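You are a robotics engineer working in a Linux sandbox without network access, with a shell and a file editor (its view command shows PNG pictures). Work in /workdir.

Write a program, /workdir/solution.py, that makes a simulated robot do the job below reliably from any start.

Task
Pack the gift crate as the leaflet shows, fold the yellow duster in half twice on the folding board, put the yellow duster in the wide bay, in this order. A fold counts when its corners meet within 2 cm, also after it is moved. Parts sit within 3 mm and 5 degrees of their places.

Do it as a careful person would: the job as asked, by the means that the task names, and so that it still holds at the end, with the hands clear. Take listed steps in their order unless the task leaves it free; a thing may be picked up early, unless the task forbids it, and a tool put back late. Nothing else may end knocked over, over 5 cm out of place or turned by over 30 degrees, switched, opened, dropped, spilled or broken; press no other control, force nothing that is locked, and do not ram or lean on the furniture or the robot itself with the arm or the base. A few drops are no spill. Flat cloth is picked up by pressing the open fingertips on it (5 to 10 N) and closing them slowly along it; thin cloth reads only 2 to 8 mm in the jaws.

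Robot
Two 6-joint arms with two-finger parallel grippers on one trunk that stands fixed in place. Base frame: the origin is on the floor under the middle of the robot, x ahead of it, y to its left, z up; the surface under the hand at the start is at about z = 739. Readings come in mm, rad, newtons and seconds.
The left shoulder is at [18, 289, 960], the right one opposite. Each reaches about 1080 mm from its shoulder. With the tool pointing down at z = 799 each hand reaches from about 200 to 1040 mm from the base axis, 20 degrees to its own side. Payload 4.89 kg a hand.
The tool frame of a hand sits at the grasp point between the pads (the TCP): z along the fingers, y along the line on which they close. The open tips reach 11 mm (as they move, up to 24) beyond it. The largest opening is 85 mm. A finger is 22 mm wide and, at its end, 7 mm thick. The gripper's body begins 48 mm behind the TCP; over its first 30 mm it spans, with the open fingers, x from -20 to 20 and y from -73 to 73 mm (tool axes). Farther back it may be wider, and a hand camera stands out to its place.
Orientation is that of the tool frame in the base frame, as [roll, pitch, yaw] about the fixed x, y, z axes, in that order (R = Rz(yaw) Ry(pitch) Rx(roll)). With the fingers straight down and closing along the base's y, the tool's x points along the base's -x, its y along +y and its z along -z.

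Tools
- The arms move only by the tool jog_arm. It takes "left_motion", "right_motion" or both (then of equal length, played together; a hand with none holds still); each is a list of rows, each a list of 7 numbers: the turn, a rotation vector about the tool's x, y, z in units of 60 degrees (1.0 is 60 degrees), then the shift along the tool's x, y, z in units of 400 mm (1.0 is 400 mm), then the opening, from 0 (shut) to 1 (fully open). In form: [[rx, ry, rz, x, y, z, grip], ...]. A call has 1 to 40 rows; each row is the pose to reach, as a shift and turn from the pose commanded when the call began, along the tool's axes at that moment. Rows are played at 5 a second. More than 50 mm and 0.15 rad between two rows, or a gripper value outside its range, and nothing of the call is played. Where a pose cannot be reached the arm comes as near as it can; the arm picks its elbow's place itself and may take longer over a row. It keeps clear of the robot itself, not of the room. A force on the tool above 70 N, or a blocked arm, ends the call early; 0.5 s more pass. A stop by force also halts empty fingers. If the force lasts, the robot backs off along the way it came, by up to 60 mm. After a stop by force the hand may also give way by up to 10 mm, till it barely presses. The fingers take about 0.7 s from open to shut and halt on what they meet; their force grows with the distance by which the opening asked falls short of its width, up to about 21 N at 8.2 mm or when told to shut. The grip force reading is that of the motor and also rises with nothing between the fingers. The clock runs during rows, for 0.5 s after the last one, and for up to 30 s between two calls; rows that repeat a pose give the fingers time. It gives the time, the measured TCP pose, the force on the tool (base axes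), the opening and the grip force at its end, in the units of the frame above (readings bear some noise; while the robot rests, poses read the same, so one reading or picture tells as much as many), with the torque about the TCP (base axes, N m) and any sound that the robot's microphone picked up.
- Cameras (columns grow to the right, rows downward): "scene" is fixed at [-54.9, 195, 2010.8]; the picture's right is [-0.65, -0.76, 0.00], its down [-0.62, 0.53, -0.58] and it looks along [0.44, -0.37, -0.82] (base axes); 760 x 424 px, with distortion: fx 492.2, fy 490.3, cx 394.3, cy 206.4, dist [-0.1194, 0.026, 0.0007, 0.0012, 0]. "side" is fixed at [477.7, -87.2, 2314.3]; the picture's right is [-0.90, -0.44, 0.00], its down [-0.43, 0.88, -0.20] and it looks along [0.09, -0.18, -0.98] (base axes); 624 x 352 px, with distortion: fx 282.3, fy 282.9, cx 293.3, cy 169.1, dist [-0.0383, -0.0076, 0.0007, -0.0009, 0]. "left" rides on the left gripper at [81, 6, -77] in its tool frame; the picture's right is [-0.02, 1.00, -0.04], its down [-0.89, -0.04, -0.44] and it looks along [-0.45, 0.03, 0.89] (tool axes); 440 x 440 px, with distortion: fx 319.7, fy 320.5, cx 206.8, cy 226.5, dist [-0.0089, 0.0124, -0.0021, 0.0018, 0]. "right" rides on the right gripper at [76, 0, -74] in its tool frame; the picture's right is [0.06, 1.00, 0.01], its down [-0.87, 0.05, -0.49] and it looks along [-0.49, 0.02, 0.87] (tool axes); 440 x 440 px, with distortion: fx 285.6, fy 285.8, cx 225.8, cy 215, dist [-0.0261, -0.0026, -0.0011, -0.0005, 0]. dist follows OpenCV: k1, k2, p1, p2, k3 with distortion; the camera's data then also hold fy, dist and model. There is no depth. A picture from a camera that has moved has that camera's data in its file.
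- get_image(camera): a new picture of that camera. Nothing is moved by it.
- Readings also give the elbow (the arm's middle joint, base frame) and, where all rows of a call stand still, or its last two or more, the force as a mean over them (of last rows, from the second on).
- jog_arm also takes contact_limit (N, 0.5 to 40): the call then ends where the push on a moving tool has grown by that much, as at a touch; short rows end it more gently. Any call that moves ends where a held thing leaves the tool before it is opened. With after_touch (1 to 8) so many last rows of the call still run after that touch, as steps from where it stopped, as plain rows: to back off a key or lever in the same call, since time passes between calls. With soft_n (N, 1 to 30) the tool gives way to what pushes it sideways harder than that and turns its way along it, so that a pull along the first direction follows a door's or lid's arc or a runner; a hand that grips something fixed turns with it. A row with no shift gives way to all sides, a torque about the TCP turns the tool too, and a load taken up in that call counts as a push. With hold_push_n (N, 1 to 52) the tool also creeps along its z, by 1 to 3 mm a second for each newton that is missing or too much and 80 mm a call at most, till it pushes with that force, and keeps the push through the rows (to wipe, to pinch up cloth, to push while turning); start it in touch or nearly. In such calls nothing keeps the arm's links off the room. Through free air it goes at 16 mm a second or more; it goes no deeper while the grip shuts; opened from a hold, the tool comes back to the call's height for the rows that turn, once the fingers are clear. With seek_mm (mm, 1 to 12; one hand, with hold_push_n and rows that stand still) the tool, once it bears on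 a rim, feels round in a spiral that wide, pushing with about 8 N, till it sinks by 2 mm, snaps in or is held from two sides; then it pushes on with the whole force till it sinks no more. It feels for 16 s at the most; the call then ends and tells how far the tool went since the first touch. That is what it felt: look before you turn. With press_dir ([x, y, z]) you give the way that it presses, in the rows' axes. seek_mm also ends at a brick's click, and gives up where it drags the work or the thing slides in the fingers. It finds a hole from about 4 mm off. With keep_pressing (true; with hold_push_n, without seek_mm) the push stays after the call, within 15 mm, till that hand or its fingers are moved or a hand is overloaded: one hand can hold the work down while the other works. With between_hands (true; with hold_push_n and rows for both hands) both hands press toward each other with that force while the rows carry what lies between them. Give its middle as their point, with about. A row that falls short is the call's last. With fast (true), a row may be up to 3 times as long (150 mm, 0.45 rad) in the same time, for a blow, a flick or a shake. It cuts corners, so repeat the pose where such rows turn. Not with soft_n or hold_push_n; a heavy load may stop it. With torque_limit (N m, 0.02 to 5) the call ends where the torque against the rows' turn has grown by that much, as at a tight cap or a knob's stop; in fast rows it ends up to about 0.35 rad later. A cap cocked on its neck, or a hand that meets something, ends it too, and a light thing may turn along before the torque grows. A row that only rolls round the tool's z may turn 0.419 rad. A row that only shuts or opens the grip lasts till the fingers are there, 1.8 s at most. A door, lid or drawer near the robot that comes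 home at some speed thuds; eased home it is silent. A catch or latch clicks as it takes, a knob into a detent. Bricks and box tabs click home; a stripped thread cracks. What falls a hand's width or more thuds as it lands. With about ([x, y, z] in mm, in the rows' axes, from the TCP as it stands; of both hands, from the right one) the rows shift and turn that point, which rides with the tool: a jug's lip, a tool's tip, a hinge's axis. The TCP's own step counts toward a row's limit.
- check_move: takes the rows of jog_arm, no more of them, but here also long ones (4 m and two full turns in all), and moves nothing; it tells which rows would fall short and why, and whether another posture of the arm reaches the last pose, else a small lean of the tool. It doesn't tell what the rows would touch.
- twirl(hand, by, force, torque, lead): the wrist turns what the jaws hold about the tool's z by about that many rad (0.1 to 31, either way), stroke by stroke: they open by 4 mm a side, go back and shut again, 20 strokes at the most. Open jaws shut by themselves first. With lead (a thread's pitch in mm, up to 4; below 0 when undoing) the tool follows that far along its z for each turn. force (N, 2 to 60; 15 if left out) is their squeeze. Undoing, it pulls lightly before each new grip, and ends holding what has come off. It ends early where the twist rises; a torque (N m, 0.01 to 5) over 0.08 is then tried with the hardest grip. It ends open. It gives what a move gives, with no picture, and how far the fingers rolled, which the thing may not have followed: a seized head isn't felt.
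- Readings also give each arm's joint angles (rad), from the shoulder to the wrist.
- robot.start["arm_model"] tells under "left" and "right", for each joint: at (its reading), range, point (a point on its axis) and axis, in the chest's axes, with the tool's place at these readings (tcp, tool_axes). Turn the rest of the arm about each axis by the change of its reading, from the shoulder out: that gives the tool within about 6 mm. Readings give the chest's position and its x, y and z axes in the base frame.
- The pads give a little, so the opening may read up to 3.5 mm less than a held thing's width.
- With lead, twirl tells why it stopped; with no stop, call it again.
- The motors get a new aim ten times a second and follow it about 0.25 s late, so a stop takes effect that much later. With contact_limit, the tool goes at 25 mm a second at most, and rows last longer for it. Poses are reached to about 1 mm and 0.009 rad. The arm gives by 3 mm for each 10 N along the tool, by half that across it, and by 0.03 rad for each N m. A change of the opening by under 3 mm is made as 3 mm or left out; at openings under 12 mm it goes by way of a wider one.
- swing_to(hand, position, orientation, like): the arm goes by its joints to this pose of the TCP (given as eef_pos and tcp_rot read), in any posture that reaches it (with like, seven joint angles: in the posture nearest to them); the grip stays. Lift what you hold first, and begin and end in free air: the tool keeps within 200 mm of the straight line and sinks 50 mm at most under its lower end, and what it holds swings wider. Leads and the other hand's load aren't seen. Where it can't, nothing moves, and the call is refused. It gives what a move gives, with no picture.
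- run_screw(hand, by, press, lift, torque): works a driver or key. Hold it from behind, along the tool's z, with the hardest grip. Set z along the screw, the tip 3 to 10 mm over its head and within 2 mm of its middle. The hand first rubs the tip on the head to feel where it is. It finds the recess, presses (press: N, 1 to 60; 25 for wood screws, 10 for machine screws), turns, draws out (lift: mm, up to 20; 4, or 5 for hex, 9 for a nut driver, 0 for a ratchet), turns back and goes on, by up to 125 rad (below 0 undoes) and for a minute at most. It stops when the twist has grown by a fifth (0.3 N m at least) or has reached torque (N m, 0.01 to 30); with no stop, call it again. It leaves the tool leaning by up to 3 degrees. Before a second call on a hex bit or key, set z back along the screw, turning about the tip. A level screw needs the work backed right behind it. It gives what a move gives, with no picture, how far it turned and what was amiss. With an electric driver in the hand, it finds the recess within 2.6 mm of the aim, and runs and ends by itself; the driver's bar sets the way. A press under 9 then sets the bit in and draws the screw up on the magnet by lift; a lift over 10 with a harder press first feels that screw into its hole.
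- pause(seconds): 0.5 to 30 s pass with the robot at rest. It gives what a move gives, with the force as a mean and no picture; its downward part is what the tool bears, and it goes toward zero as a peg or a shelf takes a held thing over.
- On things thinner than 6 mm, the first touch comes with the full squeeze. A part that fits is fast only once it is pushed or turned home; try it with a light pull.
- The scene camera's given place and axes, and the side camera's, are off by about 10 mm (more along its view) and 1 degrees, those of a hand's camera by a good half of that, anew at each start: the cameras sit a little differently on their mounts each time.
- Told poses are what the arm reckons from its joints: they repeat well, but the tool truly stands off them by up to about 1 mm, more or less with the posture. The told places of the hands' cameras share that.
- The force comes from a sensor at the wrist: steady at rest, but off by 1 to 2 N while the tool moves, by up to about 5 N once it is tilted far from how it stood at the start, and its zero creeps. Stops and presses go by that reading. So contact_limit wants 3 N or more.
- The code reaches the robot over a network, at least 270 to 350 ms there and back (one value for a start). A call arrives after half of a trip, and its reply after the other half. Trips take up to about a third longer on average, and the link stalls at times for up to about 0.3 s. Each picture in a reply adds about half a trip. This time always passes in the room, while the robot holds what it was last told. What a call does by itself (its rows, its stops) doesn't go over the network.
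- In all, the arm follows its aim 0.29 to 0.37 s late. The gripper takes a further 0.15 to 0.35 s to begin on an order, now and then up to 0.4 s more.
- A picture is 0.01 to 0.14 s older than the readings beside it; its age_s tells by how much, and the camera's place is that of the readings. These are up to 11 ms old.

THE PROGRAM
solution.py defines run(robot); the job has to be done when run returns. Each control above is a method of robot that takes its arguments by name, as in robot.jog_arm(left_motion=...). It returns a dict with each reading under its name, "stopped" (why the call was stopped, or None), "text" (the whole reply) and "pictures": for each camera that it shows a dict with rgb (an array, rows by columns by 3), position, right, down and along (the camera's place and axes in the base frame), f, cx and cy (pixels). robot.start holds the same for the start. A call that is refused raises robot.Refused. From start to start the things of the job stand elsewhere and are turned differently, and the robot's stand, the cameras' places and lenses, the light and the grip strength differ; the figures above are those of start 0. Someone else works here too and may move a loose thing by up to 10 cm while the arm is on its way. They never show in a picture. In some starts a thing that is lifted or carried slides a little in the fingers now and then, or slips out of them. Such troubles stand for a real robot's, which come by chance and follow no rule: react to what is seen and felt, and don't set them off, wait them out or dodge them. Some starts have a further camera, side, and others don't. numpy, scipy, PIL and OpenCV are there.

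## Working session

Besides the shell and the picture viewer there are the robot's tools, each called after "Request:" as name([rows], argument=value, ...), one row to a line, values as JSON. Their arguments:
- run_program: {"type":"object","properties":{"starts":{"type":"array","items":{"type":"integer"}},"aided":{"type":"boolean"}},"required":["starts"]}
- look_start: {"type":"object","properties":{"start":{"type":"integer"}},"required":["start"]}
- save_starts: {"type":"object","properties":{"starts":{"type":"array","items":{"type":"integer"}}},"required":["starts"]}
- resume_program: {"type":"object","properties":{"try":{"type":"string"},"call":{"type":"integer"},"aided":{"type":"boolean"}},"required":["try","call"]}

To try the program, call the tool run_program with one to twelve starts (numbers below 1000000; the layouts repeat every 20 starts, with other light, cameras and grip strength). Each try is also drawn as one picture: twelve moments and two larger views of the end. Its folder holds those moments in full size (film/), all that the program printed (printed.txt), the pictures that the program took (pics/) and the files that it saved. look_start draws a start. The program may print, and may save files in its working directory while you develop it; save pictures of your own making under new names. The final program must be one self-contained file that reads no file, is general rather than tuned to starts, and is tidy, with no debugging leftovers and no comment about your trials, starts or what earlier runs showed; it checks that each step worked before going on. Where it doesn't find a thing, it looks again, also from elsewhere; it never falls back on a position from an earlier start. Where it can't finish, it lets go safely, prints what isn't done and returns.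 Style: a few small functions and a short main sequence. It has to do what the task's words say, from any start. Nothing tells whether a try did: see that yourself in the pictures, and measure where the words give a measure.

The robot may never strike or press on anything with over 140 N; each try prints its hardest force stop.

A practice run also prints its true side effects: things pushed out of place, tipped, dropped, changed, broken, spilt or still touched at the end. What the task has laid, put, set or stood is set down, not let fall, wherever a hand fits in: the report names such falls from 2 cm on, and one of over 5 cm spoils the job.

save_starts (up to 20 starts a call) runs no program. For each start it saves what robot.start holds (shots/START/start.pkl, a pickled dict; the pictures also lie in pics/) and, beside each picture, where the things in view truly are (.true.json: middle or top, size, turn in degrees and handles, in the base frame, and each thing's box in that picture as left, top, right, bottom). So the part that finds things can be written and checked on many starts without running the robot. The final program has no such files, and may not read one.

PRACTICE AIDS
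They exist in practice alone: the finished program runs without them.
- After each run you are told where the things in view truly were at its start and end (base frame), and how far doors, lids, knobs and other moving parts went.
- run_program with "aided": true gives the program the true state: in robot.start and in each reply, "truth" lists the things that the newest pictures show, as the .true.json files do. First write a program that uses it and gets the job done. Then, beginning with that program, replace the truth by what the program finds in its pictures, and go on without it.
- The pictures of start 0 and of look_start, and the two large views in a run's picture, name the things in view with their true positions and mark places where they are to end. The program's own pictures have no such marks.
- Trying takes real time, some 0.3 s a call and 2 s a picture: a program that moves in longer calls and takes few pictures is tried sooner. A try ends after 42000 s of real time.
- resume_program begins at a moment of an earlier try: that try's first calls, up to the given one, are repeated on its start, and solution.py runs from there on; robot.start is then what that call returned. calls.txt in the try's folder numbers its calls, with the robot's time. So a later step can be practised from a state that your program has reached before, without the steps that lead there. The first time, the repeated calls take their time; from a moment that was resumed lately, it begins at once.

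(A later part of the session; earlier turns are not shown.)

```bash
cd /workdir && ls && wc -l src/*.py && ls -d runs/* | tail -30
```

```text
base.py
cal
debug.py
dev.py
ex1.py
ex2.py
ex3.py
ex4.py
ex5.py
ex6.py
mont.py
pics
runs
shots
solution.py
src
start0
summ.py
t_cal.py
t_cloth.py
t_m.py
tools.py
v
  317 src/a_core.py
   52 src/b_calib.py
  109 src/c_vision.py
  111 src/e_bench.py
   46 src/g_clothsee.py
  163 src/h_cloth.py
  798 total
runs/002_start3
runs/003_start3
runs/004_start0
runs/004_start1
runs/004_start2
runs/004_start9
runs/005_start0
runs/007_start10
runs/007_start11
runs/007_start3
runs/007_start4
runs/007_start5
runs/007_start6
runs/007_start7
runs/007_start8
runs/008_start10
runs/008_start12
runs/008_start13
runs/008_start14
```

```bash
cd /workdir && cat src/a_core.py
```

```text
"""Pack the gift crate by its leaflet, fold the yellow duster twice and lay it in the wide bay.

Lengths are in mm and angles in rad, in the robot's base frame unless a name says otherwise.
"""
import itertools

import cv2
import numpy as np
from scipy import ndimage
from scipy.optimize import least_squares
from scipy.spatial.transform import Rotation

UP = np.array([0.0, 0.0, 1.0])
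DEG = np.pi / 180
FULL_OPENING = 85.0
SLOW, BRISK = 45.0, 80.0  # mm a row


class Failed(Exception):
    """A step could not be done."""


# ---------------------------------------------------------------- geometry

def unit(v):
    return v / np.maximum(np.linalg.norm(v, axis=-1, keepdims=True), 1e-9)


def wrap(angle, period=2 * np.pi):
    return (angle + period / 2) % period - period / 2


def heading(angle):
    return np.array([np.cos(angle), np.sin(angle), 0.0])


def bearing(v):
    return np.arctan2(v[1], v[0])


def turn(vector):
    return cv2.Rodrigues(np.asarray(vector, float))[0]


def turn_vector(matrix):
    return Rotation.from_matrix(matrix).as_rotvec()


class Pose:
    """A frame: calling it takes points from its own axes into its parent's."""

    def __init__(self, p, R=None):
        self.p = np.array(p, float)
        self.R = np.eye(3) if R is None else R

    def __call__(self, points):
        return np.asarray(points, float) @ self.R.T + self.p

    def __matmul__(self, other):
        return Pose(self(other.p), self.R @ other.R)

    def __add__(self, shift):
        return Pose(self.p + shift, self.R)

    def local(self, points):
        return (np.asarray(points, float) - self.p) @ self.R

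    def inverse(self):
        return Pose(-self.p @ self.R, self.R.T)

    @property
    def yaw(self):
        return bearing(self.R[:, 0])


def level(p, yaw=0.0):
    """An upright frame."""
    return Pose(p, turn(UP * yaw))


def tool(p, yaw=0.0, pitch=0.0):
    """Fingers down with the camera behind them as seen along yaw; pitch tips them forward."""
    return Pose(p, turn(UP * yaw) @ turn([0, -pitch, 0]) @ np.diag([-1.0, 1.0, -1.0]))


def tip_reach(opening):
    """How far the fingertips stand beyond the TCP."""
    return np.interp(opening, [0, 17, 34, 51, 68, 85], [23.8, 23.8, 22.7, 20.4, 16.4, 10.5])


def lattice(xs, ys, zs):
    return np.array(list(itertools.product(xs, ys, zs)), float)


def sheet(xs, ys, z=0.0):
    """A level grid of points, indexed by x and then y."""
    return np.stack(np.meshgrid(xs, ys, [z], indexing="ij"), -1)[:, :, 0].astype(float)


def finger_blocks(opening):
    """The corners of convex blocks that make up the two fingers, in tool axes."""
    inner, tip = opening / 2, tip_reach(opening)
    levels = [(11, inner, inner + 7, tip), (11, inner, inner + 10, tip - 20), (11, inner, inner + 14, tip - 37),
              (19, inner, inner + 30, tip - 45), (20, 0, max(inner + 30, 62), -80)]
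    return [np.vstack([lattice([-x, x], [side * y0, side * y1], [z]) for x, y0, y1, z in pair])
            for side in (1, -1) for pair in zip(levels, levels[1:])]


PALM = lattice([-32, 32], [-40, 40], [-80, -66])
CAMERA_AND_PLUG = np.vstack([lattice([60, 85, 112], [-25, 0, 25], [-105, -68]), lattice([-58], [-20, 20], [-72])])


def hand_points(opening):
    """Points all over the outside of the hand, in tool axes."""
    blocks = finger_blocks(opening)
    return np.vstack(blocks + [(block[:4] + block[4:]) / 2 for block in blocks] + [PALM, CAMERA_AND_PLUG])


class Box:
    """An obstacle between two corners, given in a frame."""

    def __init__(self, frame, low, high):
        self.frame, self.low, self.high = frame, np.array(low, float), np.array(high, float)

    def distance(self, points):
        q = self.frame.local(points)
        outside = np.maximum(self.low - q, q - self.high)
        return np.linalg.norm(np.maximum(outside, 0), axis=-1) + np.minimum(outside.max(-1), 0)

    def hides(self, points, eye):
        q = self.frame.local(points)
        ray = self.frame.local(eye) - q + 1e-9
        a, b = (self.low + 0.3 - q) / ray, (self.high - 0.3 - q) / ray
        return np.maximum(np.minimum(a, b).max(-1), 0) < np.minimum(np.maximum(a, b).min(-1), 1)


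# ---------------------------------------------------------------- cameras

class Picture:
    """A picture and its camera. The owner's mount_error corrects the camera's told place."""

    def __init__(self, data, owner=None):
        self.rgb = np.ascontiguousarray(data["rgb"], np.uint8)
        u, _, vt = np.linalg.svd(np.array([data["right"], data["down"], data["along"]], float).T)
        self.told = Pose(data["position"], u @ vt)
        self.owner = owner
        self.focal = np.array([data["f"], data.get("fy", data["f"])], float)
        self.centre = np.array([data["cx"], data["cy"]], float)
        self.dist = np.array(data.get("dist", np.zeros(5)), float)
        self.tone = np.log(cv2.GaussianBlur(self.rgb.astype(np.float32), (0, 0), 0.6) + 12)
        self.clear = np.pad(np.ones(np.subtract(self.rgb.shape[:2], 6), np.float32), 3)
        for block in finger_blocks(owner.width) + [PALM] if owner else []:
            self.hide(owner.pose(block), margin=9)

    @property
    def pose(self):
        return self.told @ self.owner.mount_error if self.owner else self.told

    def pixels(self, points):
        q = self.pose.local(points)
        depth = np.maximum(q[..., 2], 1e-3)
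        x, y = np.clip(q[..., 0] / depth, -1.4, 1.4), np.clip(q[..., 1] / depth, -1.4, 1.4)
        k1, k2, p1, p2, k3 = self.dist
        r = x * x + y * y
        gain = 1 + r * (k1 + r * (k2 + r * k3))
        bent = [x * gain + 2 * p1 * x * y + p2 * (r + 2 * x * x),
                y * gain + 2 * p2 * x * y + p1 * (r + 2 * y * y)]
        return np.stack(bent, -1) * self.focal + self.centre

    def hide(self, corners, margin=3):
        """Leave out the part of the picture that a convex body covers."""
        hull = cv2.convexHull(self.pixels(corners).round().astype(np.int32))
        cv2.fillConvexPoly(self.clear, hull, 0)
        cv2.polylines(self.clear, [hull], True, 0, 2 * margin)

    def sights(self, pixels):
        """Lines of sight through pixels, in the camera's axes."""
        bent = (np.asarray(pixels, float).reshape(-1, 1, 2) - self.centre) / self.focal
        flat = cv2.undistortPoints(bent, np.eye(3), self.dist).reshape(-1, 2)
        return unit(np.column_stack([flat, np.ones(len(flat))]))

    def on_level(self, pixels, z):
        pose = self.pose
        rays = self.sights(pixels) @ pose.R.T
        return pose.p + rays * (z - pose.p[2]) / np.minimum(rays[:, 2:], -1e-3)

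    def at(self, pixels):
        """Log colours at a grid of pixels, and which of them are in clear view."""
        pixels = pixels.astype(np.float32)
        return (cv2.remap(self.tone, pixels, None, cv2.INTER_LINEAR, borderMode=cv2.BORDER_REPLICATE),
                cv2.remap(self.clear, pixels, None, cv2.INTER_NEAREST) > 0)

    def sample(self, points):
        return self.at(self.pixels(points))


# ---------------------------------------------------------------- arms

class Arm:
    UPPER, FORE, SIDESTEP, WRIST, HAND = 426.0, 392.0, 134.0, 100.0, 242.0

    def __init__(self, robot, name):
        self.robot, self.name = robot, name
        self.side = 1 if name == "left" else -1
        start = robot.start
        self.base = np.add(start["chest position"], start["arm_model"][name]["point"][0])
        self.rest = tool(self.base + [300, self.side * 60, 100])
        self.read(start)
        self.aim, self.opening = self.pose, min(self.width, FULL_OPENING)
        self.mount_error = Pose(np.zeros(3))
        self.grey = np.zeros(3)
        self.mount = self.pose.inverse() @ Picture(start["pictures"][name]).told

    def read(self, reply):
        key = self.name + "_"
        self.pose = Pose(reply[key + "eef_pos"], Rotation.from_euler("xyz", reply[key + "tcp_rot"]).as_matrix())
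        self.width = reply[key + "width"]
        self.force = np.array(reply[key + "wrist_force"], float)
        self.reply = reply

    def look(self):
        return Picture(self.robot.get_image(camera=self.name)["pictures"][self.name], self)

    def posture(self, pose):
        """For a tool pose: the corners of the arm from the elbow on, its stretch and the hand's roll."""
        wrist = pose([0, 0, -self.HAND])
        out = wrist - self.base
        swing = bearing(out) + self.side * np.arcsin(min(1.0, self.SIDESTEP / np.hypot(*out[:2])))
        left = heading(swing + np.pi / 2)
        ahead = unit(np.cross(pose.R[:, 2], left))
        knuckle = wrist - self.WRIST * ahead
        end = knuckle + self.side * self.SIDESTEP * left
        stretch = np.linalg.norm(end - self.base)
        along = (stretch ** 2 + self.UPPER ** 2 - self.FORE ** 2) / (2 * stretch)
        line = (end - self.base) / stretch
        elbow = self.base + along * line + np.sqrt(max(self.UPPER ** 2 - along ** 2, 0)) * np.cross(line, left)
        roll = np.arctan2(-ahead @ pose.R[:, 1], -ahead @ pose.R[:, 0])
        corners = [elbow, end, end + self.side * 15 * left, knuckle, knuckle - 15 * ahead, wrist,
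                   pose([0, 0, -self.HAND - 15]), pose([0, 0, -115])]
        return np.array(corners), stretch, roll

    def reaches(self, pose, slack=0):
        _, stretch, roll = self.posture(pose)
        return 170 < stretch < 800 + 8 * slack and abs(roll) < 2.92 + 0.08 * slack

    def spheres(self, pose):
        """Centres of spheres of 45 mm radius that cover the arm from the elbow to the gripper's body."""
        corners = self.posture(pose)[0]
        return np.concatenate([np.linspace(a, b, 2 + int(np.linalg.norm(b - a) / 35))
                               for a, b in zip(corners, corners[1:])])

    def coordinates(self, pose):
        """Place, lean and yaw, with the yaw counted the way the wrist can roll."""
        axis = np.cross(-UP, pose.R[:, 2])
        lean = unit(axis) * np.arctan2(np.linalg.norm(axis), -pose.R[2, 2])
        yaw = bearing(-(turn(-lean) @ pose.R)[:, 0])
        near = bearing(pose.p - self.base) + self.posture(pose)[2]
        return np.r_[pose.p, lean[:2], near + wrap(yaw - near)]

    def steps(self, start, goal, step):
        """How many rows the way takes, at so many mm a row."""
        way = self.coordinates(goal) - self.coordinates(start)
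        swing = 0.13 if step <= SLOW else 0.3
        return max(1, int(np.ceil(max(np.linalg.norm(way[:3]) / step, np.linalg.norm(way[3:]) / swing))))

    def line(self, start, goal, count):
        way = np.linspace(self.coordinates(start), self.coordinates(goal), count + 1)[1:]
        return [Pose(c[:3], turn([c[3], c[4], 0]) @ tool(c[:3], c[5]).R) for c in way]

    def rows(self, poses, openings):
        steps = [self.aim.inverse() @ pose for pose in poses]
        return [[*map(float, turn_vector(s.R) / (60 * DEG)), *map(float, s.p / 400), float(w / FULL_OPENING)]
                for s, w in zip(steps, openings)]

    def play(self, poses, opening=None, **options):
        return play({self: poses}, opening, **options)

    def move(self, *goals, **options):
        return move({self: goals}, **options)

    def viewpoint(self, target, distance, yaw, slant):
        """The tool pose that shows the target clear of the fingers, seen at a slant from the vertical."""
        sight = self.mount.R @ unit(np.array([0, -0.18, 1]))
        pose = tool(target, yaw, slant - np.arctan2(-sight[0], sight[2]))
        return pose + -pose.R @ (self.mount.p + distance * sight)


def play(paths, opening=None, **options):
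    """Run one arm or both through their poses. Returns why they stopped early, or None."""
    total, done = len(next(iter(paths.values()))), 0
    openings = {arm: np.broadcast_to(arm.opening if opening is None else opening, total) for arm in paths}
    while done < total:
        end = done + 1
        while end < min(total, done + 40) and all(np.trace(arm.aim.R.T @ paths[arm][end].R) > -0.6 for arm in paths):
            end += 1
        rows = {arm.name + "_motion": arm.rows(paths[arm][done:end], openings[arm][done:end]) for arm in paths}
        reply = next(iter(paths)).robot.jog_arm(**rows, **options)
        for arm, poses in paths.items():
            arm.read(reply)
            arm.opening = openings[arm][end - 1]
            arm.aim = arm.pose if reply["stopped"] or "hold_push_n" in options else poses[end - 1]
        if reply["stopped"]:
            return reply["stopped"]
        done = end
    return None


def move(goals, opening=None, step=SLOW, **options):
    """Move one arm or both, in step, along straight lines through their goals."""
    paths = {arm: [arm.aim] for arm in goals}
    for stage in zip(*goals.values()):
        count = max(arm.steps(paths[arm][-1], goal, step) for arm, goal in zip(goals, stage))
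        for arm, goal in zip(goals, stage):
            paths[arm] += arm.line(paths[arm][-1], goal, count)
    if step > SLOW:
        options["fast"] = True
    return play({arm: poses[1:] for arm, poses in paths.items()}, opening, **options)
```

View /workdir/v/a.png

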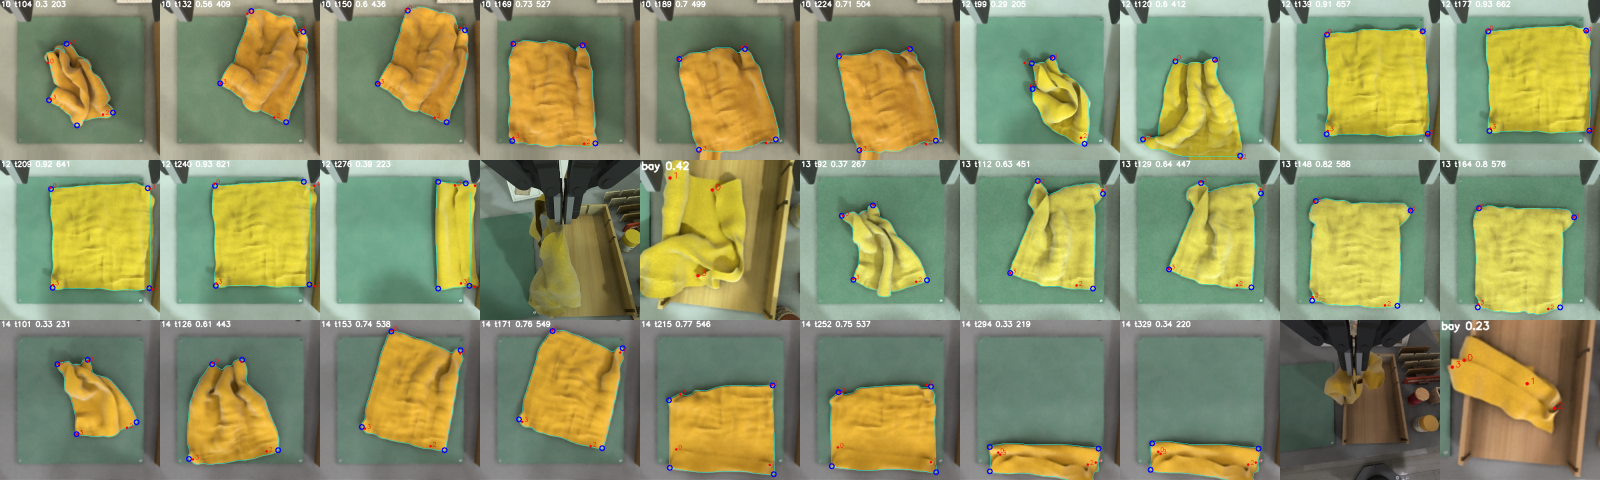

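```bash
cd /workdir && cat src/b_calib.py src/c_vision.py src/e_bench.py
```

```text
# ---------------------------------------------------------------- hand-eye calibration

def features(picture):
    grey = cv2.cvtColor(picture.rgb, cv2.COLOR_RGB2GRAY)
    grey = np.uint8(255 * (grey / 255) ** 0.7)
    sift = cv2.SIFT_create(1500, 3, 0.008, 8, 1.6, True)
    points, marks = sift.detectAndCompute(grey, None)
    return picture.sights([p.pt for p in points]), np.sqrt(marks / marks.sum(1, keepdims=True))


def ray_gap(origin_a, ray_a, origin_b, ray_b):
    """How far two rays pass each other, and how far along each of them."""
    normal = np.cross(ray_a, ray_b)
    square = np.maximum((normal ** 2).sum(-1), 1e-9)
    between = origin_b - origin_a
    return ((between * normal).sum(-1) / np.sqrt(square),
            (np.cross(between, ray_b) * normal).sum(-1) / square,
            (np.cross(between, ray_a) * normal).sum(-1) / square)


def matched_sights(a, b, found):
    (sights_a, marks_a), (sights_b, marks_b) = found[a], found[b]
    alike = marks_a @ marks_b.T
    i = np.arange(len(alike))
    j = alike.argmax(1)
    second = np.partition(alike, -2, axis=1)[:, -2]
    gap, far_a, far_b = ray_gap(a.pose.p, sights_a @ a.pose.R.T, b.pose.p, sights_b[j] @ b.pose.R.T)
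    good = (alike.argmax(0)[j] == i) & (1 - alike[i, j] < 0.75 * (1 - second)) & (np.abs(gap) < 25)
    good &= (np.minimum(far_a, far_b) > 160) & (np.maximum(far_a, far_b) < 800)
    return sights_a[good], sights_b[j[good]], np.hypot(far_a, far_b)[good]


def calibrate(arms, pictures):
    """Correct the cameras' mounts so that lines of sight to the same features meet."""
    found = {picture: features(picture) for picture in pictures}
    pairs = [(a, b, *matched_sights(a, b, found)) for a, b in itertools.combinations(pictures, 2)
             if np.linalg.norm(a.told.p - b.told.p) > 60]
    pairs = [pair for pair in pairs if len(pair[2]) >= 8]

    def gaps(x):
        for arm, error in zip(arms, x.reshape(-1, 6)):
            arm.mount_error = Pose(error[:3], turn(error[3:] / 500))
        poses = {picture: picture.pose for picture in pictures}
        return np.concatenate([ray_gap(poses[a].p, sa @ poses[a].R.T, poses[b].p, sb @ poses[b].R.T)[0] * 400 / far
                               for a, b, sa, sb, far in pairs] + [x / 10])

    x = np.zeros(6 * len(arms))
    for spread in (5, 2, 0.7):
        x = least_squares(gaps, x, loss="cauchy", f_scale=spread, max_nfev=25).x
    return np.abs(gaps(x))


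# ---------------------------------------------------------------- edges

def chroma(tone):
    """Red and blue against green."""
    return tone[..., ::2] - tone[..., 1:2]


def pieces(corners, length=12.0, closed=False):
    """A polyline as short segments."""
    corners = np.array(list(corners) + list(corners[:1] if closed else []), float)
    cuts = [np.linspace(a, b, 1 + max(1, round(np.linalg.norm(b - a) / length))) for a, b in zip(corners, corners[1:])]
    return np.concatenate([np.stack([cut[:-1], cut[1:]], 1) for cut in cuts])


def rectangle(half_x, half_y, z):
    return np.array([[half_x, half_y, z], [-half_x, half_y, z], [-half_x, -half_y, z], [half_x, -half_y, z]], float)


def nearest_edges(picture, segments, reach):
    """Per segment: the edge point seen beside it, the image normal, its strength, and whether it is in view."""
    ends = picture.pixels(segments)
    middle, along = ends.mean(1), ends[:, 1] - ends[:, 0]
    normal = unit(along[:, ::-1] * [1, -1])
    across = np.arange(-reach - 1, reach + 1.25, 0.5)
    grid = (middle[:, None, None] + np.linspace(-0.35, 0.35, 5)[:, None, None] * along[:, None, None]
            + across[:, None] * normal[:, None, None])
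    tone, clear = picture.at(grid.reshape(len(ends), -1, 2))
    profile = np.exp(tone).reshape(len(ends), 5, -1, 3).mean(1)
    slope = np.linalg.norm((profile[:, 2:] - profile[:, :-2]) / profile.mean(1, keepdims=True), axis=-1)
    before, here, after = slope[:, :-2], slope[:, 1:-1], slope[:, 2:]
    peaks = here * (here >= before) * (here > after)
    best = np.arange(len(ends)), (np.sqrt(peaks) * np.exp(-0.7 * (across[2:-2] / reach) ** 2)).argmax(1)
    shift = across[2:-2][best[1]] + 0.25 * np.clip((after - before) / (2 * here - before - after + 1e-9), -1, 1)[best]
    return middle + shift[:, None] * normal, normal, peaks[best], clear.all(1)


def fit_edges(pictures, edges, x, spread, reaches=(5, 3, 2), solids=()):
    """Adjust x till the segments edges(x, eye) lie on the pictures' edges.

    Returns x and the share of the visible segments that found an edge.
    """
    guess = x = np.array(x, float)
    eyes = [picture.pose.p for picture in pictures]
    for reach in reaches:
        found = []
        for picture, eye in zip(pictures, eyes):
            segments = edges(x, eye)
            point, normal, strength, seen = nearest_edges(picture, segments, reach)
            for solid in solids:
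                seen &= ~solid.hides(segments.mean(1), eye)
            found.append((picture, eye, seen, point[seen], normal[seen], strength[seen]))
        weight = np.clip((np.concatenate([f[-1] for f in found]) - 0.02) / 0.06, 0, 1)

        def misses(x):
            return np.concatenate([((picture.pixels(edges(x, eye)[seen]).mean(1) - point) * normal).sum(1)
                                   for picture, eye, seen, point, normal, _ in found])

        for _ in range(3):
            miss = misses(x)
            slopes = np.column_stack([(misses(x + step) - miss) * 100 for step in np.diag(spread) / 100])
            trust = weight / (1 + (miss / (0.3 * reach)) ** 2)
            x = x - spread * np.linalg.solve(slopes.T * trust @ slopes + np.eye(len(x)),
                                             slopes.T @ (trust * miss) + (x - guess) / spread)
    return x, (weight * (np.abs(misses(x)) < 1)).sum() / max(len(weight), 8)


# ---------------------------------------------------------------- the table

BOARD_HALF, BOARD_TOP = 160.0, 5.0


def spot_board(pictures, z):
    """The table's frame under the middle of the green folding board, roughly, and how clearly it shows."""
    best = (0.0, None)
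    for yaw in np.arange(-30, 31, 2) * DEG:
        frame = level([550, 250, z + BOARD_TOP], yaw)
        points = frame(sheet(np.arange(-480, 480, 4), np.arange(-680, 680, 4)))
        score = np.zeros((4,) + points.shape[:2])
        for picture in pictures:
            tone, clear = picture.sample(points)
            green = np.where(clear, -chroma(tone)[..., 0], np.nan)
            for k, (axis, sign) in enumerate(itertools.product((0, 1), (1, -1))):
                step = np.roll(green, 38 * sign, axis) - np.roll(green, 42 * sign, axis)
                step = ndimage.uniform_filter1d(np.clip(np.nan_to_num(step) / 0.15, -1, 1), 80, 1 - axis)
                score[k] = np.maximum(score[k], step)
        cell = np.unravel_index(score.mean(0).argmax(), score.shape[1:])
        if score.mean(0)[cell] > best[0]:
            best = score.mean(0)[cell], level(points[cell] - BOARD_TOP * UP, yaw)
    return best[1], best[0]


def fit_board(pictures, table):
    outline = pieces(rectangle(BOARD_HALF, BOARD_HALF, BOARD_TOP), 16, closed=True)
    outward = np.cross(unit(outline[:, 1] - outline[:, 0]), UP)

    def edges(x, eye):
        facing = outward @ table.local(eye) > BOARD_HALF
        return level(x[:3], x[3])(outline - BOARD_TOP * UP * facing[:, None, None])

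    x, share = fit_edges(pictures, edges, [*table.p, table.yaw], [10, 10, 10, 0.05], (8, 5, 3, 2))
    return level(x[:3], x[3]), share


def table_grey(pictures, table):
    """The colour of the bare table beside the board, as these pictures show it."""
    points = table(sheet(np.arange(170, 200, 4), np.arange(-400, 150, 4)))
    return np.median(np.vstack([tone[clear] for tone, clear in (p.sample(points) for p in pictures)]), axis=0)


# ---------------------------------------------------------------- getting about

CRATE_AREA, RACK_AREA, GOODS_AREA = [30, -285, 25], [104, -509, 35], [-90, -530, 35]  # where to look, in table axes


class Bench:
    """The two arms, and what is known about the table and the things on it."""

    def __init__(self, robot):
        self.robot = robot
        self.arms = self.left, self.right = Arm(robot, "left"), Arm(robot, "right")
        self.table = self.crate = None
        self.parts = []

    def other(self, arm):
        return self.right if arm is self.left else self.left

    def furniture(self):
        """The shelf beside the table, the wall behind it and the room that the leaflet may take."""
        return [Box(self.table, [65, -1500, -700], [600, -688, 1200]),
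                Box(self.table, [490, -1500, -700], [900, 1500, 1200]),
                Box(self.table @ Pose([215, -285, 0], turn([0, 0.62, 0])), [0, -260, 0], [200, 260, 345])]

    def room(self, arm, pose):
        """How far the arm stays from the furniture."""
        spheres, hand = arm.spheres(pose), pose(hand_points(60))
        return min(min(box.distance(spheres).min() - 45, box.distance(hand).min() + 15) for box in self.furniture())

    def aloft(self, pose, height):
        """The pose, raised if need be till all of the hand is this high over the table."""
        return pose + UP * max(0, self.table.p[2] + height - pose(hand_points(0))[:, 2].min())

    def route(self, arm, start, goal, height):
        """Stops on a way over the things on the table that keeps off the furniture, or None."""
        up, over = self.aloft(start, height), self.aloft(goal, height)
        front = self.table([-130, -330, height + 70])
        for detour in ([], [Pose(front, up.R)], [Pose(front, over.R)], [Pose(front, up.R), Pose(front, over.R)]):
            stops = [start, up, *detour, over, goal]
            poses = [pose for a, b in zip(stops, stops[1:]) for pose in arm.line(a, b, arm.steps(a, b, BRISK))]
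            least = min(20, self.room(arm, start) - 2)
            if all(arm.reaches(pose, slack=1) and self.room(arm, pose) > least for pose in poses):
                return poses
        return None

    def travel(self, arm, goal, opening=None, height=115, step=BRISK):
        """Go to a pose in free air; the other arm makes way. Returns why the arm stopped early, or None."""
        arm.aim = arm.pose
        poses = self.route(arm, arm.pose, goal, height)
        if poses is None:
            raise Failed(f"the {arm.name} arm has no free way")
        if self.crowded(arm, poses):
            self.park(self.other(arm))
        return arm.move(*poses, opening=opening, step=step + 0.01 * (step > SLOW))

    def crowded(self, arm, poses):
        other = self.other(arm)
        theirs = np.vstack([other.spheres(other.pose), other.pose.p])
        ours = np.vstack([np.vstack([arm.spheres(pose), pose.p]) for pose in poses])
        return np.linalg.norm(ours[:, None] - theirs, axis=-1).min() < 200 and not self.parked(other)

    def parked(self, arm):
        return np.linalg.norm(arm.pose.p - arm.rest.p) < 20

    def park(self, arm):
        if not self.parked(arm):
            arm.aim = arm.pose
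            arm.move(*(self.route(arm, arm.pose, arm.rest, 130) or [self.aloft(arm.pose, 130)]), step=BRISK + 0.01)

    def view(self, arm, target, distance, yaw, slant):
        """A picture of a place given in table axes, from near the direction asked for, or None."""
        for more in (0, 8, 16, 24):
            pose = arm.viewpoint(self.table(target), distance, self.table.yaw + yaw * DEG, (slant + more) * DEG)
            pose = self.aloft(pose, 105)
            if arm.reaches(pose) and self.room(arm, pose) > 35 and self.route(arm, arm.pose, pose, 105):
                self.travel(arm, pose, FULL_OPENING, 105)
                return arm.look()
        return None

    def views(self, arm, target, directions):
        pictures = [self.view(arm, target, *direction) for direction in directions]
        return [picture for picture in pictures if picture]


def find_table(bench):
    """Place the table by its folding board, seen from above; look further round if it isn't under the left hand."""
    arm, rough_z = bench.left, 740
    pictures = [Picture(bench.robot.start["pictures"]["left"], arm)]
    places = [[550, 300, rough_z], [550, 500, rough_z], [650, 150, rough_z], [450, 350, rough_z]]
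    for place in places:
        table, clearness = spot_board(pictures, rough_z)
        poses = [arm.viewpoint(table.p if clearness > 0.3 else place, 420, 0, slant * DEG) for slant in (0, 10, 20, 30)]
        pose = next(filter(arm.reaches, poses), poses[-1])
        if bench.crowded(arm, [pose]):
            bench.right.move(bench.right.pose + [350 - bench.right.pose.p[0], 0, 0])
        arm.move(pose, step=BRISK)
        pictures.append(arm.look())
        table, clearness = spot_board(pictures[-1:], rough_z)
        if clearness > 0.55:
            bench.table = fit_board(pictures, table)[0]
            return pictures
    raise Failed("the folding board is not to be seen")


def circle_crate(bench, arm):
    """Pictures of the crate's part of the table from all round."""
    ahead = (bearing(bench.table(CRATE_AREA) - arm.base) - bench.table.yaw) / DEG
    return bench.views(arm, CRATE_AREA, [(330, ahead - 100, 10), (300, ahead - 60, 38), (400, ahead - 20, 5),
                                         (330, ahead + 20, 40), (280, ahead + 60, 30), (330, ahead + 100, 10),
                                         (380, 0, 0)])
```

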